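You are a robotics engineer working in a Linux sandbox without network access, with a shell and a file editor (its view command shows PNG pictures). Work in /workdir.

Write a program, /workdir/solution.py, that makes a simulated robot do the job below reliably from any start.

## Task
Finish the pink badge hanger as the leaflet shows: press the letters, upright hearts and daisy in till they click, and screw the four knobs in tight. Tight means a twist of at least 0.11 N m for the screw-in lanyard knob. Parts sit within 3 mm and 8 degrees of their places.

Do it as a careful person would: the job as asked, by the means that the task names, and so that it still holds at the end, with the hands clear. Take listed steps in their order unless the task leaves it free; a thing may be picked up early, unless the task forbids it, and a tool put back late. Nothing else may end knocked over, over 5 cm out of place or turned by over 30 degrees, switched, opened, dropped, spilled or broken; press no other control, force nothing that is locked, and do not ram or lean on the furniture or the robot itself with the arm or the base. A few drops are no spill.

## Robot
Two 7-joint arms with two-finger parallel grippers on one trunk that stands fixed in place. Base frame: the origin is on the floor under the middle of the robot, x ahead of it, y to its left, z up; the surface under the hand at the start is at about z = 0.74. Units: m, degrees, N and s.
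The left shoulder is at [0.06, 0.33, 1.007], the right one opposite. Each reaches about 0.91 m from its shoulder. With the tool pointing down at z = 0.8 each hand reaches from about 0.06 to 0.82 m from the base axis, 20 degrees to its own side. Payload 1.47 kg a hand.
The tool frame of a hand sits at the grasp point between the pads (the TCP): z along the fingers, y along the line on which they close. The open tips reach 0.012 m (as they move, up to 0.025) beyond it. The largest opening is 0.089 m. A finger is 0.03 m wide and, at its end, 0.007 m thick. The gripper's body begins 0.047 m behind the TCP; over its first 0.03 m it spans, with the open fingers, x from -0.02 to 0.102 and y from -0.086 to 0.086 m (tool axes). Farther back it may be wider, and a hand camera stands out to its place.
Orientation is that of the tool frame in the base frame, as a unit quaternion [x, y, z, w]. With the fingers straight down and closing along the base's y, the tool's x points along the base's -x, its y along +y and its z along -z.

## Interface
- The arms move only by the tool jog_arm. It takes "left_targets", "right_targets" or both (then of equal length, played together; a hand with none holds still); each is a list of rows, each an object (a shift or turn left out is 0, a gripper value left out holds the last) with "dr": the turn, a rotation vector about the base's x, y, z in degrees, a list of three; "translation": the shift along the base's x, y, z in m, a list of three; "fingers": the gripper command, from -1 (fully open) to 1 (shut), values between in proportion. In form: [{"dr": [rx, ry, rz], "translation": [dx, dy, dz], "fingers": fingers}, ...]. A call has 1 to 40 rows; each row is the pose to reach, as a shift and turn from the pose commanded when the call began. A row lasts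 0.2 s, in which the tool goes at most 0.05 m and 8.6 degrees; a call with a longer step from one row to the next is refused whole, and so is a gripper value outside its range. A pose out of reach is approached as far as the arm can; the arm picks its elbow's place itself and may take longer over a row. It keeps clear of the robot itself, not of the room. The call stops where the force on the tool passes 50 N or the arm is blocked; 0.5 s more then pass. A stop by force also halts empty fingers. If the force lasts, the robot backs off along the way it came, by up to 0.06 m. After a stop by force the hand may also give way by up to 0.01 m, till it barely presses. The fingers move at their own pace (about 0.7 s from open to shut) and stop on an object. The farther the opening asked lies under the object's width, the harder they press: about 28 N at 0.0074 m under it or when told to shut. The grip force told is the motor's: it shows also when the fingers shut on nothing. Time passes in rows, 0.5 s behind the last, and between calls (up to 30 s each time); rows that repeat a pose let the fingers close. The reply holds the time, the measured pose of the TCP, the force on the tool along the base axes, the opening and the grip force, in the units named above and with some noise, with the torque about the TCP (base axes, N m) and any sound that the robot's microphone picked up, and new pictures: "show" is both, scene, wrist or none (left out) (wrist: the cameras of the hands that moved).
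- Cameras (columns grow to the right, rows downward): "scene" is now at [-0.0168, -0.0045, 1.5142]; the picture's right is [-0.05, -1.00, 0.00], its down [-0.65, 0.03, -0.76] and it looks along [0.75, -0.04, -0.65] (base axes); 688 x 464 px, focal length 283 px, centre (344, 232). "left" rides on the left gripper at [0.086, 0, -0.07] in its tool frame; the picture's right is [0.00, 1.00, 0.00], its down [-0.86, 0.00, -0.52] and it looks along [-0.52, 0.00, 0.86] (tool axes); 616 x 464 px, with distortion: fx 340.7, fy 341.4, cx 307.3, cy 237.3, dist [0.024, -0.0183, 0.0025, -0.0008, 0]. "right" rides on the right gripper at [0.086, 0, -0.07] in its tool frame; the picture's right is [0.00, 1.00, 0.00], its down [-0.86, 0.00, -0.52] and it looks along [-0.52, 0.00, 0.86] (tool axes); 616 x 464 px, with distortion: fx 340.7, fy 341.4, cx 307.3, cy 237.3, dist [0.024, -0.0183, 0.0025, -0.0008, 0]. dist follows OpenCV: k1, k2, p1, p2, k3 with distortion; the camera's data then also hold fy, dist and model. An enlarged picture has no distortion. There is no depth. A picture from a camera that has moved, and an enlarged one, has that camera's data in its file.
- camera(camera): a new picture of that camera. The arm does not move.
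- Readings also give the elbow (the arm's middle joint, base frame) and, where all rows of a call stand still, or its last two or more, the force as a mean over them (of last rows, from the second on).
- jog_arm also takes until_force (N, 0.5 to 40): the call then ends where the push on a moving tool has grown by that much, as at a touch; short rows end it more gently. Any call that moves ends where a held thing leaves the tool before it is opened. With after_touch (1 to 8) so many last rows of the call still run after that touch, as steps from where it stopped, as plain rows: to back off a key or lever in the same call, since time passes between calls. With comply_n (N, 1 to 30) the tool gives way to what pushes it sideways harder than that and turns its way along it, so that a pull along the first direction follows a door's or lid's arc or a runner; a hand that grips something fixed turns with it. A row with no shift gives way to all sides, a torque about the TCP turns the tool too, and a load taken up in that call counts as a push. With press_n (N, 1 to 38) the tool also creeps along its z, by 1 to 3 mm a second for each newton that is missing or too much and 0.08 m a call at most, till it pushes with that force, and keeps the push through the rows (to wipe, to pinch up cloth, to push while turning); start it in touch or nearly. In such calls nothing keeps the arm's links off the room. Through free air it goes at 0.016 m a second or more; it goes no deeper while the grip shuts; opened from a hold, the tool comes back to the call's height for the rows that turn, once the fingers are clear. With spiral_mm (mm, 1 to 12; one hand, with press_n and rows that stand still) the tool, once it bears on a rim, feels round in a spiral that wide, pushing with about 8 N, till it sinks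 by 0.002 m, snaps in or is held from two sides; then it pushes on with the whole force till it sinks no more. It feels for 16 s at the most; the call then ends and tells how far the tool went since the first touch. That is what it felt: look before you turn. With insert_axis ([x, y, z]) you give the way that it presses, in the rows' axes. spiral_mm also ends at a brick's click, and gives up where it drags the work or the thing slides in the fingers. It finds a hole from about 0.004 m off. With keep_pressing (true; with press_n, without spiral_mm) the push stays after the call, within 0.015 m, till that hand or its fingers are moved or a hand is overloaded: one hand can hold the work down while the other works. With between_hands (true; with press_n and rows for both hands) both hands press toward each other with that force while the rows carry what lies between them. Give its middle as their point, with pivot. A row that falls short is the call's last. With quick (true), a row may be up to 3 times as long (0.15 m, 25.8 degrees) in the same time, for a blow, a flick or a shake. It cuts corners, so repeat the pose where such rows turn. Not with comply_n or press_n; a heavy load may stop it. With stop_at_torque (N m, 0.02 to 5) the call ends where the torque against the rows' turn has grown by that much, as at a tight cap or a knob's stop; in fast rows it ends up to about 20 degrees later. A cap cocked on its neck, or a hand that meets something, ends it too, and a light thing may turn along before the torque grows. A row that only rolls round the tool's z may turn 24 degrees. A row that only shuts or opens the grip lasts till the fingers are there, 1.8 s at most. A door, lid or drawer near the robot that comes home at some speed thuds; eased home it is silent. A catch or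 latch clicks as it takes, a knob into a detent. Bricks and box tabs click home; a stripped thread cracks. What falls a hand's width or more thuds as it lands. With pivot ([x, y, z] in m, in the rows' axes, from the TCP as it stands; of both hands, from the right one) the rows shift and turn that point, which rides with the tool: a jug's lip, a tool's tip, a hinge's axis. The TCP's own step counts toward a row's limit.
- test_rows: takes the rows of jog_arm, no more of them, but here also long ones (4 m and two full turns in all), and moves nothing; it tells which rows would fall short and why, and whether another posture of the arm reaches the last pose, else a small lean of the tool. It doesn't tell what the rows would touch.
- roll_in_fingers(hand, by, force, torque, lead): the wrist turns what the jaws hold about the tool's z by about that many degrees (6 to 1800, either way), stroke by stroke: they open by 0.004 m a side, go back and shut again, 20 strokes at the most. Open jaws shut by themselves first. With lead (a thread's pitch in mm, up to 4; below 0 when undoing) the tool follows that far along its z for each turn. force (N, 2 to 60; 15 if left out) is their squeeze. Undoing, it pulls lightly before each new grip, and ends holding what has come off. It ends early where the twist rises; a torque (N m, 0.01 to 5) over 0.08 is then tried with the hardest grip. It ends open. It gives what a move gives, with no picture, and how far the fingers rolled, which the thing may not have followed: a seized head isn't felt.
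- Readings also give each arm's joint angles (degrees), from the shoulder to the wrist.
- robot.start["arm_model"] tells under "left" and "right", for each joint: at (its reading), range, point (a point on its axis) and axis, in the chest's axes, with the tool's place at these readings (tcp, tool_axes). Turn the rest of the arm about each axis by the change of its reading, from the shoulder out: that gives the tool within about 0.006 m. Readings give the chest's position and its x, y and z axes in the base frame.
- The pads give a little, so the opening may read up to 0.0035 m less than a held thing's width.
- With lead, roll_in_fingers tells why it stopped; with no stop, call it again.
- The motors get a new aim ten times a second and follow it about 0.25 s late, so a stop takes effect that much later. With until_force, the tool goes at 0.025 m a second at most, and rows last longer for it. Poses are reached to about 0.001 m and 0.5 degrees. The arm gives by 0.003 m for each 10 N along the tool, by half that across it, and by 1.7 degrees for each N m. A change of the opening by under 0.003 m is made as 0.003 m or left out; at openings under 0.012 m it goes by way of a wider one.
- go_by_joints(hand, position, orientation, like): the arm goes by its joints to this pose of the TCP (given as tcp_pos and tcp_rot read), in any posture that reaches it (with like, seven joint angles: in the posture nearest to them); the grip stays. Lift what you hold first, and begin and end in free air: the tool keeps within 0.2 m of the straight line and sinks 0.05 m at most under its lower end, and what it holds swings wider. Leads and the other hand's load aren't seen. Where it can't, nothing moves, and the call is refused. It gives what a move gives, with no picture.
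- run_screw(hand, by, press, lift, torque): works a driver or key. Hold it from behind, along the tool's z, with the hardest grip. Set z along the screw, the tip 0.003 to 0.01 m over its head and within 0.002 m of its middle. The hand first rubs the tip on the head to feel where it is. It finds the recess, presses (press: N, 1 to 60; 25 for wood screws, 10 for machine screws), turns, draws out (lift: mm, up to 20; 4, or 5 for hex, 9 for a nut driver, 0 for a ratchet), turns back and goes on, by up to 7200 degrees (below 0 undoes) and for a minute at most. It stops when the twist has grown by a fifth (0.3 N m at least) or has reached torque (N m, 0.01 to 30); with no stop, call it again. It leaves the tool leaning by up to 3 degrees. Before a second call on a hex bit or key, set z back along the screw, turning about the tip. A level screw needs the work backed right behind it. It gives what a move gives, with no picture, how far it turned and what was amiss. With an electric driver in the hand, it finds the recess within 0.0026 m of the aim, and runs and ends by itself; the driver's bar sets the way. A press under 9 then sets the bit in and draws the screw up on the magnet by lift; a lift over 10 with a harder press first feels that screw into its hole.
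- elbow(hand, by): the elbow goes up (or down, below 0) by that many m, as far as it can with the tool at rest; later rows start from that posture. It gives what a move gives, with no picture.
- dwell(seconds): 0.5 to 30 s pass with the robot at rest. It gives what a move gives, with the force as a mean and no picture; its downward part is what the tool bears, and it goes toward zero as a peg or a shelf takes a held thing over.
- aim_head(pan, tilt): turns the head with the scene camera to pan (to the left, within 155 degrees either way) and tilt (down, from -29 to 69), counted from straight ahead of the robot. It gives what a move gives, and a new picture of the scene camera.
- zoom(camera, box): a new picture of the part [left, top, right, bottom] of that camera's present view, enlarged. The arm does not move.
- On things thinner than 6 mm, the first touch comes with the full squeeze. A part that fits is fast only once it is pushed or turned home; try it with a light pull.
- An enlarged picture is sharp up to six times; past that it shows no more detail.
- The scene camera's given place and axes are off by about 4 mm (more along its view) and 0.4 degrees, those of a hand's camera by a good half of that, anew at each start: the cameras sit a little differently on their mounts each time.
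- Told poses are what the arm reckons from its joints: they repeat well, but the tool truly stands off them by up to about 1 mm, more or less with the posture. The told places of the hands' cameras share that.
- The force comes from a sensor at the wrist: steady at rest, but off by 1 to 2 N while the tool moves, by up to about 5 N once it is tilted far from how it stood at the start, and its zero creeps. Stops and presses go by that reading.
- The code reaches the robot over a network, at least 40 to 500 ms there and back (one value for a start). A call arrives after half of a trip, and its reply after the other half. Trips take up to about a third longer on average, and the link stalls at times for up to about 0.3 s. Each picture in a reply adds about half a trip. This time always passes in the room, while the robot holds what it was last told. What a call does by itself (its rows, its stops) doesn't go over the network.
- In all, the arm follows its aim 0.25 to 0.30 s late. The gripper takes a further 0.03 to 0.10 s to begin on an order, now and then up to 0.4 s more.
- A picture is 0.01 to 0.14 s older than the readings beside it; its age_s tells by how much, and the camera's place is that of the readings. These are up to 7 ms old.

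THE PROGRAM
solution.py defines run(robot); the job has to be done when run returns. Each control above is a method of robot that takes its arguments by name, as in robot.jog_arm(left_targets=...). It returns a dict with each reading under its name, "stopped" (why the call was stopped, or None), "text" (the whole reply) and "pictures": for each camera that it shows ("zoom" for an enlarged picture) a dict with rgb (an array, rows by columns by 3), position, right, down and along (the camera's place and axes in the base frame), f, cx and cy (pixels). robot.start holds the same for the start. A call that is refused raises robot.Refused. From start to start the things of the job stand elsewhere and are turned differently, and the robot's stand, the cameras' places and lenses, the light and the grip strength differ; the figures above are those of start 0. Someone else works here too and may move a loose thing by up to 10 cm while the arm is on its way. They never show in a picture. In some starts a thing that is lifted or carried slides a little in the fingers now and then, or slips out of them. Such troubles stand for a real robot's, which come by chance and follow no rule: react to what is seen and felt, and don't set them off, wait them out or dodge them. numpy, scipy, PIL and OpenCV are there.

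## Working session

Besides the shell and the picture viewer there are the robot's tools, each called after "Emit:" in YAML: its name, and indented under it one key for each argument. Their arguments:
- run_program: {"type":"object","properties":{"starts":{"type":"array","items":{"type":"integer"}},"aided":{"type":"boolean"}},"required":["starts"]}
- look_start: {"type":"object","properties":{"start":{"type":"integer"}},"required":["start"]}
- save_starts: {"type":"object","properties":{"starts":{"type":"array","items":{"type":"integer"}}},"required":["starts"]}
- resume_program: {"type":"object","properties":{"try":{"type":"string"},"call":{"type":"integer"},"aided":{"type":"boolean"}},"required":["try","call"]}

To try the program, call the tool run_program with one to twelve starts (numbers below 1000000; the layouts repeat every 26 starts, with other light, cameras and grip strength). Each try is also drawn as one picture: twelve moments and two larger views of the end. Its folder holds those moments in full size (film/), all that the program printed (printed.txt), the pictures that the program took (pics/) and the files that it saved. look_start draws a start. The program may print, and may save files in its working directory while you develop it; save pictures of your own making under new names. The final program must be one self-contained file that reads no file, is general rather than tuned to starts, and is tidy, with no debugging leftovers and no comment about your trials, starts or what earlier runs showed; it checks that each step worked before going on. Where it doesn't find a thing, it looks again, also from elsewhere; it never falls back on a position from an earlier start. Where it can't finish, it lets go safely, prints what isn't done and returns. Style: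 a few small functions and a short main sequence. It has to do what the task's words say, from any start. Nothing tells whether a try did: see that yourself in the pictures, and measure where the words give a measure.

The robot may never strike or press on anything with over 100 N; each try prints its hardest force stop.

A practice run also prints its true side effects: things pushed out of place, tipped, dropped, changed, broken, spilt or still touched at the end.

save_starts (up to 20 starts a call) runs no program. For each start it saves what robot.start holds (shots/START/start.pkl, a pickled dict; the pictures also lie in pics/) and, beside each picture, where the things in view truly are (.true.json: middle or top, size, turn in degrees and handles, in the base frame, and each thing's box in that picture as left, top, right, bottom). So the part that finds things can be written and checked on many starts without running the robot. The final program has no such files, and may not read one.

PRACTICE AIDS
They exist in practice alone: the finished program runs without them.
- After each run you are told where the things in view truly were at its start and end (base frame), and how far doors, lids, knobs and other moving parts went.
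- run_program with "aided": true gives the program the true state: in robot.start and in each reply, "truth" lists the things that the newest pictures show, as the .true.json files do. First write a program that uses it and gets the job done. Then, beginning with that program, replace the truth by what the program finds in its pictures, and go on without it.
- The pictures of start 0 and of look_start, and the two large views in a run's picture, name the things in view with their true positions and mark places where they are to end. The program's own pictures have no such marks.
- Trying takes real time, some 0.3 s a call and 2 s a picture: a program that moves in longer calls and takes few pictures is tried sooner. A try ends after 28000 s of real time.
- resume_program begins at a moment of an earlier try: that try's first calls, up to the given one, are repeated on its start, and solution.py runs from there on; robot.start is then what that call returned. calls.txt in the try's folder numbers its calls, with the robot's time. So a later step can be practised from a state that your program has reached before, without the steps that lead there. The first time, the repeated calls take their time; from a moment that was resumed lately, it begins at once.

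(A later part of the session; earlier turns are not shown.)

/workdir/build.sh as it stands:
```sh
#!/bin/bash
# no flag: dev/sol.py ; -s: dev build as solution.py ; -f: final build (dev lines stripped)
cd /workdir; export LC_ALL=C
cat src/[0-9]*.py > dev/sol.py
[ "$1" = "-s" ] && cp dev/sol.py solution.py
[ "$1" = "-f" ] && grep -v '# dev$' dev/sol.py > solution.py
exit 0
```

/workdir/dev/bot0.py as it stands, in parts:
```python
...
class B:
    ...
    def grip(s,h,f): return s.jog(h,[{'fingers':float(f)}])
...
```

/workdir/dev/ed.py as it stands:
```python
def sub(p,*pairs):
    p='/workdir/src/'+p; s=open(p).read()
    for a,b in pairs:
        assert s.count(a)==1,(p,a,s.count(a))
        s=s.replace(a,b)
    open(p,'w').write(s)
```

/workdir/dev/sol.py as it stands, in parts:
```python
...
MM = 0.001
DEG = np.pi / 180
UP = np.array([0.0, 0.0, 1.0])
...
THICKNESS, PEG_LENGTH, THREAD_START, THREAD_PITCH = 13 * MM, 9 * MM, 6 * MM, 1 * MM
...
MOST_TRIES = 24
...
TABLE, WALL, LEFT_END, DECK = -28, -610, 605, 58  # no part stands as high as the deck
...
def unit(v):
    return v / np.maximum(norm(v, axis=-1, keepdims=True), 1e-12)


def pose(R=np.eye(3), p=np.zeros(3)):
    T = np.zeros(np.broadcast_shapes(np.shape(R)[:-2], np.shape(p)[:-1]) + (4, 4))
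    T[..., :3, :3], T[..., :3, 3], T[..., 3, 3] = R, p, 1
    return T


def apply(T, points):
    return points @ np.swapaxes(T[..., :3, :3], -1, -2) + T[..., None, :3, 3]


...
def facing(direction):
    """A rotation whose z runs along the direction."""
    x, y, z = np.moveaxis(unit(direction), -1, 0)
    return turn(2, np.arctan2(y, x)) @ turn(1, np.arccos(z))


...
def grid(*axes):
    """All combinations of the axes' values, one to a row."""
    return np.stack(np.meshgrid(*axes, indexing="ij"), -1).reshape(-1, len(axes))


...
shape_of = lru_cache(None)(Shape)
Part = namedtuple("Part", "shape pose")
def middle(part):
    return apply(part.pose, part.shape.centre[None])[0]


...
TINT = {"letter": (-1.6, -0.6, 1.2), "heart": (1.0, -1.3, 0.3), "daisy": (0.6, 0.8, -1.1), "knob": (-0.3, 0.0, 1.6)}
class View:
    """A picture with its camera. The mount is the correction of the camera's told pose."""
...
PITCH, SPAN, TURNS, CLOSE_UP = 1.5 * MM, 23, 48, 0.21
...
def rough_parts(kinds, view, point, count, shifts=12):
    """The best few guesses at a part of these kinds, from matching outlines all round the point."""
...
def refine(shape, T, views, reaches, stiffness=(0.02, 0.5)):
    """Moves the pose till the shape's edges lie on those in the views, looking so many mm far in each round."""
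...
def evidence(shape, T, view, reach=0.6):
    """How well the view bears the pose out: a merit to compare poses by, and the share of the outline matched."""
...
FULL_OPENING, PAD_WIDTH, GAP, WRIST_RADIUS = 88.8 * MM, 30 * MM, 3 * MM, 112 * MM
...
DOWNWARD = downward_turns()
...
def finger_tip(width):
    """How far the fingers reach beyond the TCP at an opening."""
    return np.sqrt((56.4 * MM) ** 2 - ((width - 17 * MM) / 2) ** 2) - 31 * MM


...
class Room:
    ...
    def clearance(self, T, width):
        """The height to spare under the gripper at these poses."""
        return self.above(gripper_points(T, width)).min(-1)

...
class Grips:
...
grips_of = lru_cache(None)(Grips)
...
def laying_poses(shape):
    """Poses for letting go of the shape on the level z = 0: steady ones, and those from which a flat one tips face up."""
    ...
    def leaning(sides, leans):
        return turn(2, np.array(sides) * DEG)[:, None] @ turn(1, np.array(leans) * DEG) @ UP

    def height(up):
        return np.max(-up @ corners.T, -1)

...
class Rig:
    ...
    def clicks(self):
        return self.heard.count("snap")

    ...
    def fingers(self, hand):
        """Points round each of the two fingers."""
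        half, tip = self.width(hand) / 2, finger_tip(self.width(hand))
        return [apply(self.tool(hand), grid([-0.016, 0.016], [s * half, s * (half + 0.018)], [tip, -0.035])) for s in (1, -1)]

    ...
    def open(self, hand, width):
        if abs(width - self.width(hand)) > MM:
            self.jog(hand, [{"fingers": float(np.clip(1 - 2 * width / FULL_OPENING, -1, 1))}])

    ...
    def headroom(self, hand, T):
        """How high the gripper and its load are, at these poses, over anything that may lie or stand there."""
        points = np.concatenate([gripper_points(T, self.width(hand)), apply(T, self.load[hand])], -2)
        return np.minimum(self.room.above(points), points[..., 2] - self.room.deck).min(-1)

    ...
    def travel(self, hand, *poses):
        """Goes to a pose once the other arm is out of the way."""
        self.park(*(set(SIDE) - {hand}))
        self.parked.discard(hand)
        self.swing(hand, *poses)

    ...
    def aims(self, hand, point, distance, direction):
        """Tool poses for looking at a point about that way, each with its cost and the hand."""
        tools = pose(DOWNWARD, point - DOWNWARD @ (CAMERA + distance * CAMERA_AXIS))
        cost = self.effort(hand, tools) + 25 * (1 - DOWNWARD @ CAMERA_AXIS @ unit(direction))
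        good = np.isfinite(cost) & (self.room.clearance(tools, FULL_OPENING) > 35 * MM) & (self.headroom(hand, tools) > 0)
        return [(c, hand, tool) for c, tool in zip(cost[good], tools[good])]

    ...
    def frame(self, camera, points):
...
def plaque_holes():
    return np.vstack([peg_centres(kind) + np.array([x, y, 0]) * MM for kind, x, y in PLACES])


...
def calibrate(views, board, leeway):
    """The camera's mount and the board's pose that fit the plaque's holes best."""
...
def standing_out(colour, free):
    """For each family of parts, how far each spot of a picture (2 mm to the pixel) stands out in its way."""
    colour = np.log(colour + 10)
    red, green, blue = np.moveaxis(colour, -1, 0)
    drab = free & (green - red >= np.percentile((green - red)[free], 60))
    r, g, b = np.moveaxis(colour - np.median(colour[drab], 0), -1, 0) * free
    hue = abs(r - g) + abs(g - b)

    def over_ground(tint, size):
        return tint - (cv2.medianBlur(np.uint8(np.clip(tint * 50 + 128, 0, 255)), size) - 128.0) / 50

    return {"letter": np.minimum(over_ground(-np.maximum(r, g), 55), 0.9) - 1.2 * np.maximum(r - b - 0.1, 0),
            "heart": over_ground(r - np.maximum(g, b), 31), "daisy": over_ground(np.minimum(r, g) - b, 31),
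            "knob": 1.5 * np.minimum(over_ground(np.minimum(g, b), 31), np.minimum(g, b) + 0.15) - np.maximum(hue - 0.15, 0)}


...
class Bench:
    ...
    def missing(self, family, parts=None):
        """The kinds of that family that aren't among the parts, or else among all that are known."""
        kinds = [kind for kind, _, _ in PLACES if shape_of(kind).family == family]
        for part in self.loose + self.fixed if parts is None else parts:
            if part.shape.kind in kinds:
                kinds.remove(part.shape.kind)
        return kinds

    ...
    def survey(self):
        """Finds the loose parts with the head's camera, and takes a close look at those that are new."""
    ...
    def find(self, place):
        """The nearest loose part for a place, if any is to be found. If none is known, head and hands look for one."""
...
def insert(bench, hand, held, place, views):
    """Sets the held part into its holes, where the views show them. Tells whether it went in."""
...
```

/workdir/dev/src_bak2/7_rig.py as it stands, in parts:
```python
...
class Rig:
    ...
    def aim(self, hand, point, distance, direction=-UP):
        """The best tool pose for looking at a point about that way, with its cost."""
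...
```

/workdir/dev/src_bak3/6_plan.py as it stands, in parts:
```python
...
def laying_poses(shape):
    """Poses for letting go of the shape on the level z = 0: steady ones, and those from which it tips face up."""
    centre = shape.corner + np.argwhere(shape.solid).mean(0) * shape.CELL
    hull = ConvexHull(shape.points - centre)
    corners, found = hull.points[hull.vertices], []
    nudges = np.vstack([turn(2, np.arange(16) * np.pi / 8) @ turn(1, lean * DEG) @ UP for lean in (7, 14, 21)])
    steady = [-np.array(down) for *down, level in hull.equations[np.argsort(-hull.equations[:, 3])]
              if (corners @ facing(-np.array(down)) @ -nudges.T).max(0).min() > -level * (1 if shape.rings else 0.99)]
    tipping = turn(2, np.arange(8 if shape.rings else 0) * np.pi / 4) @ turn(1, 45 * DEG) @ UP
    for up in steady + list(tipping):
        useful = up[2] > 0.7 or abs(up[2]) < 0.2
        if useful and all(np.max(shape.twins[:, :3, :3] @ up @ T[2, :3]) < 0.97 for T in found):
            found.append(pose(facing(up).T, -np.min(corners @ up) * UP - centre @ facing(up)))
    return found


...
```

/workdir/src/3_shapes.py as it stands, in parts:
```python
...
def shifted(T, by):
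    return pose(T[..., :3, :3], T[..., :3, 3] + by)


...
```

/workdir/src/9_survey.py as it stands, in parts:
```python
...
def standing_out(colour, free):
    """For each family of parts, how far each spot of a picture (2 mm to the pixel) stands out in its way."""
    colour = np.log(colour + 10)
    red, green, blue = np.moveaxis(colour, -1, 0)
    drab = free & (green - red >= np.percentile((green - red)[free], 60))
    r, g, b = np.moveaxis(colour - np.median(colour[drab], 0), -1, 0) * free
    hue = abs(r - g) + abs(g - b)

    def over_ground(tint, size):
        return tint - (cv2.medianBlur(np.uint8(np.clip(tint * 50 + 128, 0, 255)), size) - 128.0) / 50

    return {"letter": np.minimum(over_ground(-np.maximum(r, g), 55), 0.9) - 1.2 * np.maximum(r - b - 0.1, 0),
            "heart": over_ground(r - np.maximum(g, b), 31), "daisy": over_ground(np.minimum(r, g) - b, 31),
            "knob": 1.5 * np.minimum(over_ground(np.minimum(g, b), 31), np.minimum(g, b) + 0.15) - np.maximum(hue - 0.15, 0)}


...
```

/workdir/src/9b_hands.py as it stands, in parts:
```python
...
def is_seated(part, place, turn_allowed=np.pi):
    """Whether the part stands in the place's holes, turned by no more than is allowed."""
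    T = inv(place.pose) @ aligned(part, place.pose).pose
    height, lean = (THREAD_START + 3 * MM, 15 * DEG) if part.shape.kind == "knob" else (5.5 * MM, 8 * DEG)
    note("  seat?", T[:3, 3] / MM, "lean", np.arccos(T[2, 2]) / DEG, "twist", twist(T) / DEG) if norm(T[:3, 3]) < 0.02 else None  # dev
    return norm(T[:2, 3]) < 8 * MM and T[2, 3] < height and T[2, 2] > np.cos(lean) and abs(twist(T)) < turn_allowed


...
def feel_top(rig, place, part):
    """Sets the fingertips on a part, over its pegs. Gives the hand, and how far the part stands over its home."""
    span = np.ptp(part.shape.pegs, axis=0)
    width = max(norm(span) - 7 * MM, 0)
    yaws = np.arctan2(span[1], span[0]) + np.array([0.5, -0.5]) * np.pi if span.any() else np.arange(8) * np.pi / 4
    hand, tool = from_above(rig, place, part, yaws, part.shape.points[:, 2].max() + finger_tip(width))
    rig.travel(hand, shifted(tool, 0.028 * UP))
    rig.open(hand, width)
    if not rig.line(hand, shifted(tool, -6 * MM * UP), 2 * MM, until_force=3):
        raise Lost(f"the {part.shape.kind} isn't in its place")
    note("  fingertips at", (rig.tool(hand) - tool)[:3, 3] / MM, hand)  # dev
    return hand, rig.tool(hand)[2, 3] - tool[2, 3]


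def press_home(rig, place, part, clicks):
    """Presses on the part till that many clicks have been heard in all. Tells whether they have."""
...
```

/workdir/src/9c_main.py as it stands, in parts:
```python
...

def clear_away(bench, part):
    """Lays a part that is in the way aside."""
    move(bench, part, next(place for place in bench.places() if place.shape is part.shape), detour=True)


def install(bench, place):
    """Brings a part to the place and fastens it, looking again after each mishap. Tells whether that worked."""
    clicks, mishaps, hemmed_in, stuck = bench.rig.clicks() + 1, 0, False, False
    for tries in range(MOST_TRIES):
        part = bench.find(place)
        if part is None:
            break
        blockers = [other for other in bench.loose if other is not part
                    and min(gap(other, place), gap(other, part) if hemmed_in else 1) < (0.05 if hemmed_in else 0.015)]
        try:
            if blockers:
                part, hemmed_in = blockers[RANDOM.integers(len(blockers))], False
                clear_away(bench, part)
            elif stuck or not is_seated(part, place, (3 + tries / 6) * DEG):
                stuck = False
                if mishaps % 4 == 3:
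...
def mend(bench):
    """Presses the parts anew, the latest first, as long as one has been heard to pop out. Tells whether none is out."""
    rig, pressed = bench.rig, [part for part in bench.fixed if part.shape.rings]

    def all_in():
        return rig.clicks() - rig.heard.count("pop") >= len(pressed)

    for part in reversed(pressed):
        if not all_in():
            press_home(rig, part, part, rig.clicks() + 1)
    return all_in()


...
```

```bash
cd /workdir/dev && cat > /tmp/e1.py <<'EOF'
from ed import sub
sub('9b_hands.py',
('''    """Sets the fingertips on a part, over its pegs. Gives the hand, and how far the part stands over its home."""
    span = np.ptp(part.shape.pegs, axis=0)
    width = max(norm(span) - 7 * MM, 0)
''','''    """Sets the shut fingertips on a part, amid its pegs. Gives the hand, and how far the part stands over its home."""
    span = np.ptp(part.shape.pegs, axis=0)
'''),
('part.shape.points[:, 2].max() + finger_tip(width))','part.shape.points[:, 2].max() + finger_tip(0))'),
('''    rig.travel(hand, shifted(tool, 0.028 * UP))
    rig.open(hand, width)
''','''    rig.travel(hand, shifted(tool, 0.028 * UP))
    rig.open(hand, 0)
'''))
sub('9c_main.py',
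('''def clear_away(bench, part):''','''def take_stock(bench, place):
    """Finds the loose parts all over again, as one may have been moved into the way."""
    bench.loose = [part for part in bench.loose if is_seated(part, place)]
    with suppress(Trouble):
        bench.survey()


def clear_away(bench, part):'''),
('''    for tries in range(MOST_TRIES):
        part = bench.find(place)
''','''    for tries in range(MOST_TRIES):
        if tries % 8 == 7:
            take_stock(bench, place)
        part = bench.find(place)
'''),
('''        if not all_in():
            press_home(rig, part, part, rig.clicks() + 1)
''','''        if not all_in():
            with suppress(Trouble):
                press_home(rig, part, part, rig.clicks() + 1)
'''))
EOF
python - < /tmp/e1.py; cd ..; cat src/3_shapes.py src/4_vision.py
```

```text
# ---------------------------------------------------------------- poses and shapes

def unit(v):
    return v / np.maximum(norm(v, axis=-1, keepdims=True), 1e-12)


def pose(R=np.eye(3), p=np.zeros(3)):
    T = np.zeros(np.broadcast_shapes(np.shape(R)[:-2], np.shape(p)[:-1]) + (4, 4))
    T[..., :3, :3], T[..., :3, 3], T[..., 3, 3] = R, p, 1
    return T


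def apply(T, points):
    return points @ np.swapaxes(T[..., :3, :3], -1, -2) + T[..., None, :3, 3]


def shifted(T, by):
    return pose(T[..., :3, :3], T[..., :3, 3] + by)


def turn(axis, angle):
    """Rotations about axis 0, 1 or 2, for an angle or an array of them."""
    i, j = (axis + 1) % 3, (axis + 2) % 3
    R = np.zeros(np.shape(angle) + (3, 3))
    R[..., axis, axis] = 1
    R[..., i, i] = R[..., j, j] = np.cos(angle)
    R[..., j, i] = np.sin(angle)
    R[..., i, j] = -R[..., j, i]
    return R


def facing(direction):
    """A rotation whose z runs along the direction."""
    x, y, z = np.moveaxis(unit(direction), -1, 0)
    return turn(2, np.arctan2(y, x)) @ turn(1, np.arccos(z))


def rotvec(R):
    return Rotation.from_matrix(R[..., :3, :3]).as_rotvec()


def grid(*axes):
    """All combinations of the axes' values, one to a row."""
    return np.stack(np.meshgrid(*axes, indexing="ij"), -1).reshape(-1, len(axes))


def looked_up(table, index):
    """The table's entries at these rows of indices, each held within its bounds."""
    return table.ravel()[np.ravel_multi_index(np.moveaxis(index, -1, 0), table.shape, mode="clip")]


def face_rings(kind):
    if kind == "daisy":
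        arc = np.linspace(-73, 73, 8)[:-1] * DEG
        petal = np.c_[10.7 + 5.3 * np.cos(arc), 5.3 * np.sin(arc)] * MM
        return [np.vstack([petal @ turn(2, k * 45 * DEG)[:2, :2].T for k in range(8)])]
    return [np.array([p.split(",") for p in ring.split()], float) * 0.1 * MM for ring in OUTLINES[kind].split("|")]


def prism_edges(ring, step=1.2 * MM):
    """Rows of (point, tangent, both faces' normals, length) along the edges of an extruded ring."""
    ring = np.c_[ring, np.zeros(len(ring))]
    side = np.roll(ring, -1, 0) - ring
    tangent = unit(side)
    normal = np.cross(tangent, UP)
    arc = np.r_[0, np.cumsum(norm(side, axis=1))]
    at = np.arange(step / 2, arc[-1], step)
    i = np.searchsorted(arc, at) - 1
    rim, up = ring[i] + tangent[i] * (at - arc[i])[:, None], np.tile(UP, (len(i), 1))
    rows = [np.c_[rim + z * UP, tangent[i], sign * up, normal[i], np.full(len(i), step)]
            for z, sign in ((0, -1), (THICKNESS, 1))]
    for z in (np.arange(8) + 0.5) * THICKNESS / 8:
        rows.append(np.c_[ring + z * UP, 0 * ring + UP, np.roll(normal, 1, 0), normal, np.full(len(ring), THICKNESS / 8)])
    return np.vstack(rows)


def lathe_edges(profile, centre, count):
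    """The same for a profile of (radius, height) that is turned about z."""
    corners = np.array([(r, 0, z) for r, z in profile]) * MM
    side = np.diff(corners, axis=0)
    normal = np.cross([0, 1, 0], unit(side))
    rows = [np.r_[corners[i], 0, 1, 0, normal[i - 1], normal[i], 2 * np.pi * corners[i, 0] / count]
            for i in range(1, len(side))]
    half = turn(2, np.pi / count)
    for start, along, n in zip(corners, side, normal):
        pieces = int(np.ceil(norm(along) / (1.5 * MM))) if along[2] else 0
        rows += [np.r_[start + along * (k + 0.5) / pieces, unit(along), n @ half, half @ n, norm(along) / pieces]
                 for k in range(pieces)]
    rows = np.array(rows)
    spun = np.einsum("kij,nvj->knvi", turn(2, np.arange(count) * 2 * np.pi / count), rows[:, :12].reshape(-1, 4, 3))
    spun[:, :, 0] += centre
    return np.c_[spun.reshape(-1, 12), np.tile(rows[:, 12], count)]


def peg_centres(kind):
    offset = np.r_[PEG_OFFSET.get(kind, (0, 0)), 0] * MM
    return np.unique([offset, -offset], axis=0)


class Shape:
    """A part's edges and solid. The origin is where its pegs leave the body; z points away from them."""
    CELL = 0.5 * MM
    MARCH = np.r_[np.arange(1, 8, 1.0), np.arange(8, 50, 3.0)] * MM

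    def __init__(self, kind):
        self.kind, self.pegs = kind, peg_centres(kind)
        self.family = "letter" if kind in LETTERS else kind
        self.symmetry = {"S": 2, "daisy": 8, "knob": 360}.get(kind, 1)
        self.twins = pose(turn(2, np.linspace(0, 2 * np.pi, min(self.symmetry, 24), endpoint=False)))
        self.rings = [] if kind == "knob" else face_rings(kind)
        body = np.vstack([prism_edges(ring) for ring in self.rings] or [lathe_edges(KNOB_PROFILE, 0, 36)])
        profile = THIN_PEG if kind in LETTERS else THICK_PEG
        edges = np.vstack([body] + [lathe_edges(profile, peg, 16) for peg in self.pegs])
        self.points, self.tangent, self.left, self.right = np.split(edges[:, :12], 4, axis=1)
        self.length, self.is_body = edges[:, 12], np.arange(len(edges)) < len(body)
        self.sharp = np.sum(self.left * self.right, 1) < np.cos(35 * DEG)
        self.centre = (body[:, :3].min(0) + body[:, :3].max(0)) / 2
        self.corner = self.points.min(0) - 2 * MM
        self.solid = self.voxels(profile)
        self.surface = self.points[np.unique(np.round(self.points / (2.5 * MM)), axis=0, return_index=True)[1]]

    def voxels(self, peg_profile):
        x, y, z = (np.arange(a, b + 2 * MM, self.CELL) for a, b in zip(self.corner, self.points.max(0)))

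        def turned(profile, centre):
            radius, height = np.array(profile).T * MM
            return np.hypot(x[:, None, None] - centre[0], y[:, None] - centre[1]) < np.interp(z, height, radius, 0, 0)

        if self.rings:
            face = np.zeros((len(x), len(y)), np.uint8)
            cv2.fillPoly(face, [np.int32((r - self.corner[:2])[:, ::-1] / self.CELL * 16) for r in self.rings], 1, 8, 4)
            solid = (face[:, :, None] > 0) & (z >= 0) & (z <= THICKNESS)
        else:
            solid = turned(KNOB_PROFILE, (0, 0))
        for peg in self.pegs:
            solid |= turned(peg_profile, peg)
        return ndimage.binary_erosion(solid)

    def holds(self, points):
        return looked_up(self.solid, ((points - self.corner) / self.CELL + 0.5).astype(np.intp))

    def seen_edges(self, eye):
        """The edge points that show from the eye, and for each whether it borders on the background."""
        ray = unit(eye - self.points)
        a, b = np.einsum("ij,ij->i", self.left, ray), np.einsum("ij,ij->i", self.right, ray)
        rim = a * b < 0
        i = np.flatnonzero(rim | (self.sharp & (np.minimum(a, b) > 0.12)))
        i = i[~self.holds(self.points[i, None] + ray[i, None] * self.MARCH[:, None]).any(1)]
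        return i, rim[i] & ~self.holds(self.points[i, None] - ray[i, None] * self.MARCH[::2, None]).any(1)


shape_of = lru_cache(None)(Shape)
Part = namedtuple("Part", "shape pose")


def middle(part):
    return apply(part.pose, part.shape.centre[None])[0]


def outline(part):
    return apply(part.pose, part.shape.surface)


def twist(M):
    """How far a rotation turns about z."""
    return np.arctan2(M[1, 0] - M[0, 1], M[0, 0] + M[1, 1])


def turn_between(shape, A, B):
    """The angle between two orientations of the shape, its symmetry left aside."""
    M, step = A[:3, :3].T @ B[:3, :3], 2 * np.pi / shape.symmetry
    return np.hypot(np.arccos(np.clip(M[2, 2], -1, 1)), (twist(M) + step / 2) % step - step / 2)


def aligned(part, like):
    """The same part, its pose turned by the shape's symmetry so as to be most like the other pose."""
    step = 2 * np.pi / part.shape.symmetry
    return Part(part.shape, part.pose @ pose(turn(2, step * np.round(twist(inv(part.pose) @ like) / step))))


def differs(part, other, shift, angle):
    return (part.shape is not other.shape or norm(middle(part) - middle(other)) > shift
            or turn_between(part.shape, part.pose, other.pose) > angle)


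# ---------------------------------------------------------------- pictures

# Weights of log red, green and blue that are higher on a part than on what lies round it.
TINT = {"letter": (-1.6, -0.6, 1.2), "heart": (1.0, -1.3, 0.3), "daisy": (0.6, 0.8, -1.1), "knob": (-0.3, 0.0, 1.6)}


class View:
    """A picture with its camera. The mount is the correction of the camera's told pose."""

    def __init__(self, picture, mount=np.eye(4)):
        self.rgb, self.cache = picture["rgb"], {}
        axes = Rotation.from_matrix(np.c_[picture["right"], picture["down"], picture["along"]]).as_matrix()
        self.told = pose(axes, np.asarray(picture["position"]))
        self.pose = self.told @ mount
        self.f = np.array([picture["f"], picture.get("fy", picture["f"])])
        self.c = np.array([picture["cx"], picture["cy"]]) - 0.5
        self.dist = np.array(picture.get("dist", np.zeros(5)), float)

    @property
    def eye(self):
        return self.pose[:3, 3]

    def project(self, points):
        local = (points - self.eye) @ self.pose[:3, :3]
        n = local[..., :2] / np.maximum(local[..., 2:], 1e-3)
        if self.dist.any():
            k1, k2, p1, p2 = self.dist[:4]
            r = np.minimum(np.sum(n * n, -1, keepdims=True), 2.0)
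            n = n * (1 + k1 * r + k2 * r * r + 2 * (n @ [p2, p1])[..., None]) + r * [p2, p1]
        return n * self.f + self.c

    def on_level(self, pixels, z):
        """Where the pixels' rays meet the level z."""
        n = cv2.undistortPoints(((pixels - self.c) / self.f).reshape(-1, 1, 2), np.eye(3), self.dist)[:, 0]
        ray = np.c_[n, np.ones(len(n))] @ self.pose[:3, :3].T
        return self.eye + ray * ((z - self.eye[2]) / np.minimum(ray[:, 2], -1e-3))[:, None]

    def scale(self, point):
        """Pixels to the metre at that point."""
        return self.f[0] / max((point - self.eye) @ self.pose[:3, 2], 0.02)

    def shows(self, points, border=2):
        uv = self.project(points)
        return np.all((uv > border) & (uv < np.array(self.rgb.shape[1::-1]) - 1 - border), -1)

    def sample(self, pixels, blur):
        """Colours at the pixels (an array of rows, columns, 2), blurred by about that many pixels."""
        level = int(np.clip(np.round(np.log2(max(blur, 0.1))), 0, 3))
        if level not in self.cache:
            image = cv2.GaussianBlur(self.rgb, (0, 0), 0.8) if level == 0 else self.rgb
            for _ in range(level):
                image = cv2.pyrDown(image)
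            self.cache[level] = (cv2.GaussianBlur(image, (0, 0), 0.7) if level else image).astype(np.float32)
        return cv2.remap(self.cache[level], np.float32(pixels / 2 ** level), None, cv2.INTER_LINEAR,
                         borderMode=cv2.BORDER_REPLICATE)


# ---------------------------------------------------------------- fitting shapes to pictures

Fit = namedtuple("Fit", "merit share part")
PITCH, SPAN, TURNS, CLOSE_UP = 1.5 * MM, 23, 48, 0.21


@lru_cache(None)
def templates(kind):
    """The shape's outline from all sides: the cameras' rotations in its frame, and its normals as sparse rows."""
    shape = shape_of(kind)
    sights = np.array([turn(2, azimuth) @ turn(1, polar) for polar in np.linspace(0, np.pi, 16)
                       for azimuth in np.linspace(0, 2 * np.pi / shape.symmetry,
                                                  1 + int(29 * np.sin(polar) / shape.symmetry), endpoint=False)])
    rows = np.zeros((len(sights), 2 * SPAN + 1, 2 * SPAN + 1, 2), np.float32)
    for row, R in zip(rows, sights):
        i, outer = shape.seen_edges(shape.centre - CLOSE_UP * R[:, 2])
        i = i[outer & shape.is_body[i]]
        local, tangent = (shape.points[i] - shape.centre) @ R, shape.tangent[i] @ R
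        normal = tangent[:, 1::-1] * [1, -1]
        normal *= np.sign(np.sum(normal * ((shape.left[i] + shape.right[i]) @ R)[:, :2], 1, keepdims=True))
        cell = np.round(local[:, :2] * CLOSE_UP / (CLOSE_UP + local[:, 2:]) / PITCH).astype(int).clip(-SPAN, SPAN)
        np.add.at(row, tuple(cell.T + SPAN), normal * shape.length[i, None] / MM)
    lengths = norm(rows, axis=-1).sum((1, 2))
    return sights, sparse.csr_matrix(rows.reshape(len(rows), -1)), lengths


def rough_parts(kinds, view, point, count, shifts=12):
    """The best few guesses at a part of these kinds, from matching outlines all round the point."""
    steps = np.arange(-SPAN - shifts - 1, SPAN + shifts + 2) * PITCH
    plane = np.c_[grid(steps, steps), np.zeros(len(steps) ** 2)].reshape(len(steps), len(steps), 3)
    frames = facing(point - view.eye) @ turn(2, np.arange(TURNS) * 2 * np.pi / TURNS)
    sets = [templates(kind) for kind in kinds]
    sights, lengths = np.vstack([s[0] for s in sets]), np.concatenate([s[2] for s in sets])
    matrix = sparse.vstack([s[1] for s in sets]).tocsr()
    owner = np.repeat(kinds, [len(s[0]) for s in sets])
    score, where = np.zeros((2, TURNS, len(sights)))
    for k, frame in enumerate(frames):
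        colour = view.sample(view.project(point + plane @ frame.T), 0.8 * MM * view.scale(point))
        slope = -np.stack(np.gradient(np.log(colour + 10) @ np.float32(TINT[shape_of(kinds[0]).family])), -1)[1:-1, 1:-1]
        slope /= norm(slope, axis=-1, keepdims=True) + np.float32(0.07)
        windows = np.lib.stride_tricks.sliding_window_view(slope, (2 * shifts + 1,) * 2, (0, 1))
        match = matrix @ windows.reshape(matrix.shape[1], -1)
        score[k], where[k] = match.max(1) - 0.3 * lengths, match.argmax(1)
    found = []
    for k, j in zip(*np.unravel_index(np.argsort(-score, axis=None)[:60 * count], score.shape)):
        shape, R = shape_of(str(owner[j])), frames[k] @ sights[j].T
        if all(other is not shape or turn_between(shape, T, R) > 22 * DEG for other, T in found):
            offset = (np.array(divmod(where[k, j], 2 * shifts + 1)) - shifts) * PITCH
            found.append(Part(shape, pose(R, point + frames[k][:, :2] @ offset - R @ shape.centre)))
            if len(found) == count:
                break
    return found


class Edges:
    """The edges of a shape that show in a view."""

    def __init__(self, shape, T, view):
        i, outer = shape.seen_edges(T[:3, :3].T @ (view.eye - T[:3, 3]))
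        inside = view.shows(apply(T, shape.points[i]))
        self.shape, self.view, self.i = shape, view, i[inside]
        self.outer, self.body = outer[inside], shape.is_body[self.i]

    def measure(self, T, reach):
        """Looks across each edge for a step in colour. Sets how far off it is (m) and how clear (0 to 1)."""
        shape, view, i, R = self.shape, self.view, self.i, T[:3, :3]
        self.points = apply(T, shape.points[i])
        across = np.cross(unit(self.points - view.eye), shape.tangent[i] @ R.T)
        self.length = shape.length[i] * norm(across, axis=1) / MM
        outward = np.sign(np.sum(across * ((shape.left[i] + shape.right[i]) @ R.T), 1, keepdims=True))
        self.across = unit(across) * outward
        scale = view.scale(T[:3, 3])
        step = max(reach / 6, 0.5 / scale)
        uv, out = view.project(self.points), view.project(self.points + self.across * step)
        normal, at = out - uv, np.arange(-8, 9)
        line = uv[:, None] + normal[:, None] * at[:, None]
        aside = 2 * normal[:, None, ::-1] * [1, -1]
        one, other = np.split(view.sample(np.vstack([line + aside, line - aside]), step * scale), 2)
        colour = (one + other) / 2
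        level = colour.mean(1, keepdims=True) + 15
        slope = (colour[:, 2:] - colour[:, :-2]) / level
        size = norm(slope, axis=-1)
        wrong_way = (slope @ np.float32(TINT[shape.family]) > 0) & (self.outer & self.body)[:, None]
        clear = np.maximum(size - 0.5 * norm((one - other)[:, 1:-1] / level, axis=-1), 0)
        clear = clear / (clear + 0.1) * np.where(wrong_way, 0.6, 1)
        peak = (size[:, 1:-1] >= size[:, 2:]) & (size[:, 1:-1] >= size[:, :-2])
        merit = peak * clear[:, 1:-1] * np.exp(-0.5 * (at[2:-2] / 4.5) ** 2)
        n, k = np.arange(len(i)), merit.argmax(1) + 1
        a, b, c = size[n, k - 1], size[n, k], size[n, k + 1]
        self.offset = (k - 7 + np.clip(0.5 * (a - c) / np.minimum(a - 2 * b + c, -1e-6), -1, 1)) * step
        self.clear = clear[n, k] * peak[n, k - 1]
        self.noise = 1.3 * step
        return self


def refine(shape, T, views, reaches, stiffness=(0.02, 0.5)):
    """Moves the pose till the shape's edges lie on those in the views, looking so many mm far in each round."""
    damping, moved = np.diag(np.repeat(1 / np.array(stiffness) ** 2, 3)), np.zeros(6)
    for reach in reaches:
        centre = apply(T, shape.centre[None])[0]
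        edges = [e.measure(T, reach * MM) for e in (Edges(shape, T, view) for view in views) if len(e.i) > 8]
        if not edges:
            break
        J = np.vstack([np.c_[e.across, np.cross(e.points - centre, e.across)] for e in edges])
        offset = np.concatenate([e.offset for e in edges])
        noise = np.concatenate([np.full(len(e.i), e.noise) for e in edges])
        trust = np.concatenate([e.clear ** 2 * e.length * np.where(e.outer, 1, 0.6) for e in edges]) / (3 * noise) ** 2
        step = np.zeros(6)
        for width in (4, 2, 1.2, 1):
            weight = trust / (1 + ((offset - J @ step) / (width * noise)) ** 2) ** 2
            step = np.linalg.solve((J.T * weight) @ J + damping, J.T @ (weight * offset) - damping @ moved)
        moved += step
        R = Rotation.from_rotvec(step[3:]).as_matrix() @ T[:3, :3]
        T = pose(R, centre + step[:3] - R @ shape.centre)
    return T


def evidence(shape, T, view, reach=0.6):
    """How well the view bears the pose out: a merit to compare poses by, and the share of the outline matched."""
    e = Edges(shape, T, view)
    if len(e.i) <= 8:
        return -1000.0, 0.0
    e.measure(T, reach * MM)
    hit = np.minimum(e.clear / 0.6, 1) * np.exp(-0.5 * (e.offset / (1.5 * e.noise)) ** 2)
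    rim = e.outer & e.body
    merit = np.sum(e.length * (hit - np.where(rim, 0.45, 0.25)) * np.where(e.body, 1, 2))
    return merit, np.sum((e.length * hit)[rim]) / max(np.sum(e.length[rim]), 25)


def fit(part, views, reaches=(3, 2, 1.3, 0.8, 0.6), stiffness=(0.02, 0.5)):
    """The part fitted to the views. Each is judged with a little play, as they never agree exactly."""
    shape, T = part.shape, refine(part.shape, part.pose, views, reaches, stiffness)
    marks = [evidence(shape, refine(shape, T, [view], (1.5, 1, 0.6), (MM, DEG / 4)) if views[1:] else T, view) for view in views]
    return Fit(*np.mean(marks, 0), Part(shape, T))


def recognise(guesses, views):
    """The fits that explain the views best, from these rough guesses and their look-alikes, the best first."""
    parts = [Part(shape, refine(shape, T, views, (4, 3, 2, 1.3))) for shape, T in guesses]
    parts.sort(key=lambda part: -sum(evidence(*part, view, 1.3)[0] for view in views))
    fits, best = [fit(part, views) for part in parts[:4]], parts[0]
    for _ in range(3):
        fits = sorted(fits + [fit(part, views) for part in look_alikes(best, views[0])], key=lambda f: -f.merit)
        best, before = fits[0].part, best
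        if not differs(best, before, 3 * MM, 12 * DEG):
            break
    return fits


def look_alikes(part, view):
    """Poses with nearly the same outline: tilted the other way, turned over or turned half round."""
    shape, R, centre = part.shape, part.pose[:3, :3], middle(part)
    turns = [np.eye(3), turn(0, np.pi)] + ([turn(1, np.pi), turn(2, np.pi)] if shape.rings else [])
    sight = unit(centre - view.eye)
    mirrored = (np.eye(3) - 2 * np.outer(sight, sight)) @ R @ np.diag([1, 1, -1])
    return [Part(shape, pose(S @ M, centre - S @ M @ shape.centre)) for S in (R, mirrored) for M in turns][1:]


def see_again(view, part, plausible=lambda part: True):
    """The part's fit in a new view: where it was, unless it fits clearly better a little way off."""
    near = fit(part, [view], (3, 2, 1.3, 0.8, 0.6, 0.6), (1.5 * MM, 4 * DEG))
    if near.share < 0.7:
        guesses = [Part(part.shape, refine(*part, [view], (7, 5)))] + rough_parts([part.shape.kind], view, middle(part), 10)
        near = next((f for f in recognise(guesses, [view]) if f.merit > near.merit + 10 and plausible(f.part)), near)
    return near._replace(part=aligned(near.part, part.pose))
```

```bash
cd /workdir && ./build.sh -f && cat > dev/lint.py <<'EOF'
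import ast,re,collections,builtins,symtable
s=open('/workdir/solution.py').read(); t=ast.parse(s)
loads=collections.Counter(n.id for n in ast.walk(t) if isinstance(n,ast.Name) and isinstance(n.ctx,ast.Load))
attrs=collections.Counter(n.attr for n in ast.walk(t) if isinstance(n,ast.Attribute) and isinstance(n.ctx,ast.Load))
top=set()
for n in t.body:
    if isinstance(n,(ast.FunctionDef,ast.ClassDef)): top.add(n.name)
    elif isinstance(n,ast.Assign): top|={x.id for tg in n.targets for x in ast.walk(tg) if isinstance(x,ast.Name)}
    elif isinstance(n,(ast.Import,ast.ImportFrom)): top|={(a.asname or a.name) for a in n.names}
print('unused top:',[n for n in top if not loads[n]])
for c in t.body:
    if isinstance(c,ast.ClassDef):
        for m in c.body:
            if isinstance(m,ast.FunctionDef) and not attrs[m.name] and m.name[0]!='_': print('unused method',c.name,m.name)
print('unread attrs',{n.attr for n in ast.walk(t) if isinstance(n,ast.Attribute) and isinstance(n.ctx,ast.Store) and not attrs[n.attr]})
for f in ast.walk(t):
    if isinstance(f,ast.FunctionDef):
        L={n.id for n in ast.walk(f) if isinstance(n,ast.Name) and isinstance(n.ctx,ast.Load)}
        S={n.id for n in ast.walk(f) if isinstance(n,ast.Name) and isinstance(n.ctx,ast.Store)}|{a.arg for a in f.args.args}
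        u=S-L-{'_','self'}
        if u: print('unused in',f.name,u)
def walk(tb):
    for sy in tb.get_symbols():
        if sy.is_global() and sy.is_referenced() and sy.get_name() not in top and not hasattr(builtins,sy.get_name()): print('UNDEFINED',sy.get_name(),tb.get_name())
    for c in tb.get_children(): walk(c)
walk(symtable.symtable(s,'s','exec'))
L=s.split('\n'); print(len(L),'lines; longest',sorted(((len(l),i+1) for i,l in enumerate(L)),reverse=True)[:12], 'over120',sum(len(l)>120 for l in L))
print([l for l in L if re.search(r'\bdev\b|open\(.*["\']|pickle|start ?\d|trial|truth',l)])
print(sorted(((f.end_lineno-f.lineno+1,f.name) for f in ast.walk(t) if isinstance(f,ast.FunctionDef)),reverse=True)[:10])
EOF
python dev/lint.py; python -c "import solution"
```

```text
unused top: ['run']
unread attrs set()
unused in standing_out {'blue'}
1737 lines; longest [(135, 1137), (132, 1493), (130, 638), (129, 489), (127, 745), (126, 893), (125, 1128), (125, 998), (124, 1282), (124, 1042), (124, 519), (123, 1494)] over120 28
[]
[(35, 'install'), (30, 'measure'), (29, 'postures'), (28, 'move'), (26, 'rough_parts'), (25, 'laying_poses'), (21, 'spots_in'), (21, 'across'), (20, 'refine'), (20, 'plan_push')]
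```

```bash
cd /workdir/dev && python - <<'EOF'
from ed import sub
sub('9_survey.py',('red, green, blue = np.moveaxis(colour, -1, 0)','red, green, _ = np.moveaxis(colour, -1, 0)'))
EOF
cd .. && ./build.sh -f && awk 'length>120{print NR": "$0}' solution.py
```

```text
187:         rows.append(np.c_[ring + z * UP, 0 * ring + UP, np.roll(normal, 1, 0), normal, np.full(len(ring), THICKNESS / 8)])
395:         slope = -np.stack(np.gradient(np.log(colour + 10) @ np.float32(TINT[shape_of(kinds[0]).family])), -1)[1:-1, 1:-1]
489:     marks = [evidence(shape, refine(shape, T, [view], (1.5, 1, 0.6), (MM, DEG / 4)) if views[1:] else T, view) for view in views]
519:         guesses = [Part(part.shape, refine(*part, [view], (7, 5)))] + rough_parts([part.shape.kind], view, middle(part), 10)
638:         blocks += [(foot - 7 + h * lean - min(h / 4, 20), 600, right - 10, left + 10, TABLE + h + 5) for h in range(0, height, 5)]
684:     """Ways to pinch a shape across its outline or by its faces: tool poses in its frame, by orientation and by offset."""
715:             depth = np.minimum(PAD_WIDTH / 2 - abs(touch[..., 0]), -touch[..., 2]).reshape(tips.shape[:2] + (len(x), -1))
724:         return (np.float32(poses), np.full(hold.shape, high - low), np.where((hold > 0.2) & (skew < 0.16), cost, np.inf),
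733:     """Poses for letting go of the shape on the level z = 0: steady ones, and those from which a flat one tips face up."""
745:         return height(leaning(range(0, 360, 20), (7, 14, 21)) @ facing(up).T).min() > height(up) * (1 if shape.rings else 0.99)
806:         """The least cost of getting here and onward, with the (hand, orientation, offset) and the stop that it is for."""
846:     grip = SimpleNamespace(pose=inv(held.pose)[None, None], width=np.full((1, 1), width), cost=np.zeros((1, 1)), lever=0)
893:         return [apply(self.tool(hand), grid([-0.016, 0.016], [s * half, s * (half + 0.018)], [tip, -0.035])) for s in (1, -1)]
993:         good = np.isfinite(cost) & (self.room.clearance(tools, FULL_OPENING) > 35 * MM) & (self.headroom(hand, tools) > 0)
998:         aims = sorted((aim for hand in hands for aim in self.aims(hand, point, distance, direction)), key=lambda aim: aim[0])
1010:         return View(self.robot.zoom(camera=camera, box=self.frame(camera, points))["pictures"]["zoom"], self.mount[camera])
1042:             points, weight = plane[window].reshape(-1, 3), np.clip(dark[window] / dark[window].max() - 0.35, 0, 0.3).ravel()
1128:             "knob": 1.5 * np.minimum(over_ground(np.minimum(g, b), 31), np.minimum(g, b) + 0.15) - np.maximum(hue - 0.15, 0)}
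1137:     leaflet = apply(board, np.array([(x, y, TABLE + h) for h in (0, 130) for x in (foot + h * lean, 450) for y in (right, left)]) * MM)
1203:         self.board = pose(Rotation.from_matrix(np.array(boards)[:, :3, :3]).mean().as_matrix(), np.mean(boards, 0)[:3, 3])
1206:         rig.mount["scene"] = calibrate([rig.view("scene", apply(self.board, 1.2 * plaque_holes()))], self.board, 1e-4)[0]
1282:         return all(norm(point - middle(part)) > (distance if part.shape.family == family else 0.012) for part in self.loose)
1298:             batch = [spot for family in TINT for spot in [s for s in spots if s[1] == family][:len(self.missing(family))]]
1339:     """The part as the hand's camera sees it now. A knob in its hole may not show on the pale plaque: it is felt later."""
1403:     """Comes to hover over the tool's home by way of a spot from which the load doesn't hide its hole. Gives that view."""
1493:         free = np.minimum(crowded.clearance(tools, 0.0), room.clearance(shifted(tools, np.linspace(0 * way, way, 6)[:, None]), 0.0))
1494:         cost = 20 * (1 + DOWNWARD[:, 2, 2]) + 4 * abs(DOWNWARD[:, :, 0] @ unit(way)) + np.where(free.min(0) > 0, 0, np.inf)
1519:     """Takes a part into its holes, or else to where a better grip can be had. Plans anew if it slides in the fingers."""
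```

```bash
cd /workdir/dev && python - <<'EOF'
from ed import sub
sub('3_shapes.py',
('''        rows.append(np.c_[ring + z * UP, 0 * ring + UP, np.roll(normal, 1, 0), normal, np.full(len(ring), THICKNESS / 8)])
''','''        rows.append(np.c_[ring + z * UP, 0 * ring + UP, np.roll(normal, 1, 0), normal,
                          np.full(len(ring), THICKNESS / 8)])
'''))
sub('4_vision.py',
('''    score, where = np.zeros((2, TURNS, len(sights)))
''','''    tint = np.float32(TINT[shape_of(kinds[0]).family])
    score, where = np.zeros((2, TURNS, len(sights)))
'''),
('np.log(colour + 10) @ np.float32(TINT[shape_of(kinds[0]).family]))','np.log(colour + 10) @ tint)'),
('''    marks = [evidence(shape, refine(shape, T, [view], (1.5, 1, 0.6), (MM, DEG / 4)) if views[1:] else T, view) for view in views]
''','''    marks = [evidence(shape, refine(shape, T, [view], (1.5, 1, 0.6), (MM, DEG / 4)) if views[1:] else T, view)
             for view in views]
'''),
('''        guesses = [Part(part.shape, refine(*part, [view], (7, 5)))] + rough_parts([part.shape.kind], view, middle(part), 10)
''','''        guesses = [Part(part.shape, refine(*part, [view], (7, 5)))]
        guesses += rough_parts([part.shape.kind], view, middle(part), 10)
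'''))
sub('5_arm.py',
('''TABLE + h + 5) for h in range(0, height, 5)]''','''TABLE + h + 5)
                   for h in range(0, height, 5)]'''))
sub('6_plan.py',
('"""Ways to pinch a shape across its outline or by its faces: tool poses in its frame, by orientation and by offset."""','"""Ways to pinch a shape across its outline or by its faces: tool poses in its frame, by orientation and offset."""'),
('''            depth = np.minimum(PAD_WIDTH / 2 - abs(touch[..., 0]), -touch[..., 2]).reshape(tips.shape[:2] + (len(x), -1))
''','''            touch = touch.reshape(tips.shape[:2] + (len(x), -1, 3))
            depth = np.minimum(PAD_WIDTH / 2 - abs(touch[..., 0]), -touch[..., 2])
'''),
('''        return (np.float32(poses), np.full(hold.shape, high - low), np.where((hold > 0.2) & (skew < 0.16), cost, np.inf),
                abs(start + end) / 2)
''','''        firm = (hold > 0.2) & (skew < 0.16)
        return np.float32(poses), np.full(hold.shape, high - low), np.where(firm, cost, np.inf), abs(start + end) / 2
'''),
('"""Poses for letting go of the shape on the level z = 0: steady ones, and those from which a flat one tips face up."""','"""Poses for letting go of the shape on the level z = 0: steady ones, and those from which it tips face up."""'),
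('''        return height(leaning(range(0, 360, 20), (7, 14, 21)) @ facing(up).T).min() > height(up) * (1 if shape.rings else 0.99)
''','''        lowest = height(leaning(range(0, 360, 20), (7, 14, 21)) @ facing(up).T).min()
        return lowest > height(up) * (1 if shape.rings else 0.99)
'''),
('"""The least cost of getting here and onward, with the (hand, orientation, offset) and the stop that it is for."""','"""The least cost of getting here and onward, with its (hand, orientation, offset) and its stop."""'),
('''cost=np.zeros((1, 1)), lever=0)''','''cost=np.zeros((1, 1)),
                           lever=0)'''))
sub('7_rig.py',
('''[tip, -0.035])) for s in (1, -1)]''','''[tip, -0.035]))
                for s in (1, -1)]'''),
('''        good = np.isfinite(cost) & (self.room.clearance(tools, FULL_OPENING) > 35 * MM) & (self.headroom(hand, tools) > 0)
''','''        free = (self.room.clearance(tools, FULL_OPENING) > 35 * MM) & (self.headroom(hand, tools) > 0)
        good = free & np.isfinite(cost)
'''),
('''        aims = sorted((aim for hand in hands for aim in self.aims(hand, point, distance, direction)), key=lambda aim: aim[0])
        for _, hand, tool in aims[:12:3]:
''','''        aims = [aim for hand in hands for aim in self.aims(hand, point, distance, direction)]
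        for _, hand, tool in sorted(aims, key=lambda aim: aim[0])[:12:3]:
'''),
('''        return View(self.robot.zoom(camera=camera, box=self.frame(camera, points))["pictures"]["zoom"], self.mount[camera])
''','''        reply = self.robot.zoom(camera=camera, box=self.frame(camera, points))
        return View(reply["pictures"]["zoom"], self.mount[camera])
'''))
sub('8_board.py',
('''            points, weight = plane[window].reshape(-1, 3), np.clip(dark[window] / dark[window].max() - 0.35, 0, 0.3).ravel()
''','''            points = plane[window].reshape(-1, 3)
            weight = np.clip(dark[window] / dark[window].max() - 0.35, 0, 0.3).ravel()
'''))
sub('9_survey.py',
('''    hue = abs(r - g) + abs(g - b)
''','''    hue, pale = abs(r - g) + abs(g - b), np.minimum(g, b)
'''),
('np.minimum(over_ground(np.minimum(g, b), 31), np.minimum(g, b) + 0.15)','np.minimum(over_ground(pale, 31), pale + 0.15)'),
('''    leaflet = apply(board, np.array([(x, y, TABLE + h) for h in (0, 130) for x in (foot + h * lean, 450) for y in (right, left)]) * MM)
''','''    leaflet = apply(board, np.vstack([grid([foot + h * lean, 450], [right, left], [TABLE + h]) for h in (0, 130)]) * MM)
'''))
sub('9a_job.py',
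('''        self.board = pose(Rotation.from_matrix(np.array(boards)[:, :3, :3]).mean().as_matrix(), np.mean(boards, 0)[:3, 3])
''','''        boards = np.array(boards)
        self.board = pose(Rotation.from_matrix(boards[:, :3, :3]).mean().as_matrix(), boards[:, :3, 3].mean(0))
'''),
('''        rig.mount["scene"] = calibrate([rig.view("scene", apply(self.board, 1.2 * plaque_holes()))], self.board, 1e-4)[0]
''','''        view = rig.view("scene", apply(self.board, 1.2 * plaque_holes()))
        rig.mount["scene"] = calibrate([view], self.board, 1e-4)[0]
'''),
('''else 0.012) for part in self.loose)''','''else 0.012)
                   for part in self.loose)'''),
('''            batch = [spot for family in TINT for spot in [s for s in spots if s[1] == family][:len(self.missing(family))]]
''','''            batch = [spot for family in TINT
                     for spot in [s for s in spots if s[1] == family][:len(self.missing(family))]]
'''))
sub('9b_hands.py',
('"""The part as the hand\'s camera sees it now. A knob in its hole may not show on the pale plaque: it is felt later."""','"""The part as the hand\'s camera sees it now. A knob in its hole may not show on the plaque: it is felt later."""'),
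('"""Comes to hover over the tool\'s home by way of a spot from which the load doesn\'t hide its hole. Gives that view."""','"""Comes to hover over the tool\'s home by way of a spot where the load doesn\'t hide its hole. Gives that view."""'),
('''        free = np.minimum(crowded.clearance(tools, 0.0), room.clearance(shifted(tools, np.linspace(0 * way, way, 6)[:, None]), 0.0))
        cost = 20 * (1 + DOWNWARD[:, 2, 2]) + 4 * abs(DOWNWARD[:, :, 0] @ unit(way)) + np.where(free.min(0) > 0, 0, np.inf)
''','''        path = shifted(tools, np.linspace(0 * way, way, 6)[:, None])
        free = (crowded.clearance(tools, 0.0) > 0) & (room.clearance(path, 0.0).min(0) > 0)
        cost = 20 * (1 + DOWNWARD[:, 2, 2]) + 4 * abs(DOWNWARD[:, :, 0] @ unit(way)) + np.where(free, 0, np.inf)
'''),
('"""Takes a part into its holes, or else to where a better grip can be had. Plans anew if it slides in the fingers."""','"""Takes a part into its holes, or else to where a better grip can be had. Plans anew if it slides in the grip."""'))
EOF
cd .. && cp dev/sol.py /tmp/sol_old.py && ./build.sh -f && python dev/lint.py && cd dev && cat > /tmp/eq.py <<'EOF'
import sys; sys.path.insert(0,'/tmp'); sys.path.insert(0,'/workdir/dev')
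import sol, sol_old, numpy as np
for k in ['A','G','heart','knob','daisy']:
    a,b=sol.grips_of(sol.shape_of(k)),sol_old.grips_of(sol_old.shape_of(k))
    print(k,all(np.array_equal(getattr(a,n),getattr(b,n)) for n in vars(a)), np.array_equal(sol.laying_poses(sol.shape_of(k)),sol_old.laying_poses(sol_old.shape_of(k))))
EOF
python /tmp/eq.py; time python fake.py 22 2>&1 | tail -5
```

```text
unused top: ['run']
unread attrs set()
1754 lines; longest [(120, 1727), (120, 1646), (120, 1530), (120, 1149), (120, 246), (119, 1582), (119, 1327), (119, 728), (119, 689), (119, 615), (119, 465), (119, 42)] over120 0
[]
[(35, 'install'), (30, 'measure'), (29, 'postures'), (28, 'move'), (27, 'rough_parts'), (26, 'laying_poses'), (22, 'across'), (21, 'spots_in'), (21, 'plan_push'), (20, 'refine')]
A True True
G True True
heart True True
knob True True
daisy True True
22 parts 13 failed [] moves 16 calls 535 short 0 47s {}
real	0m47.636s
user	0m46.888s
sys	0m0.940s
```

```bash
cd /workdir && cp solution.py dev/final_019.py && md5sum solution.py
```

```text
1c3fc19440d9266e2fcb930c7cb7d608  solution.py
```

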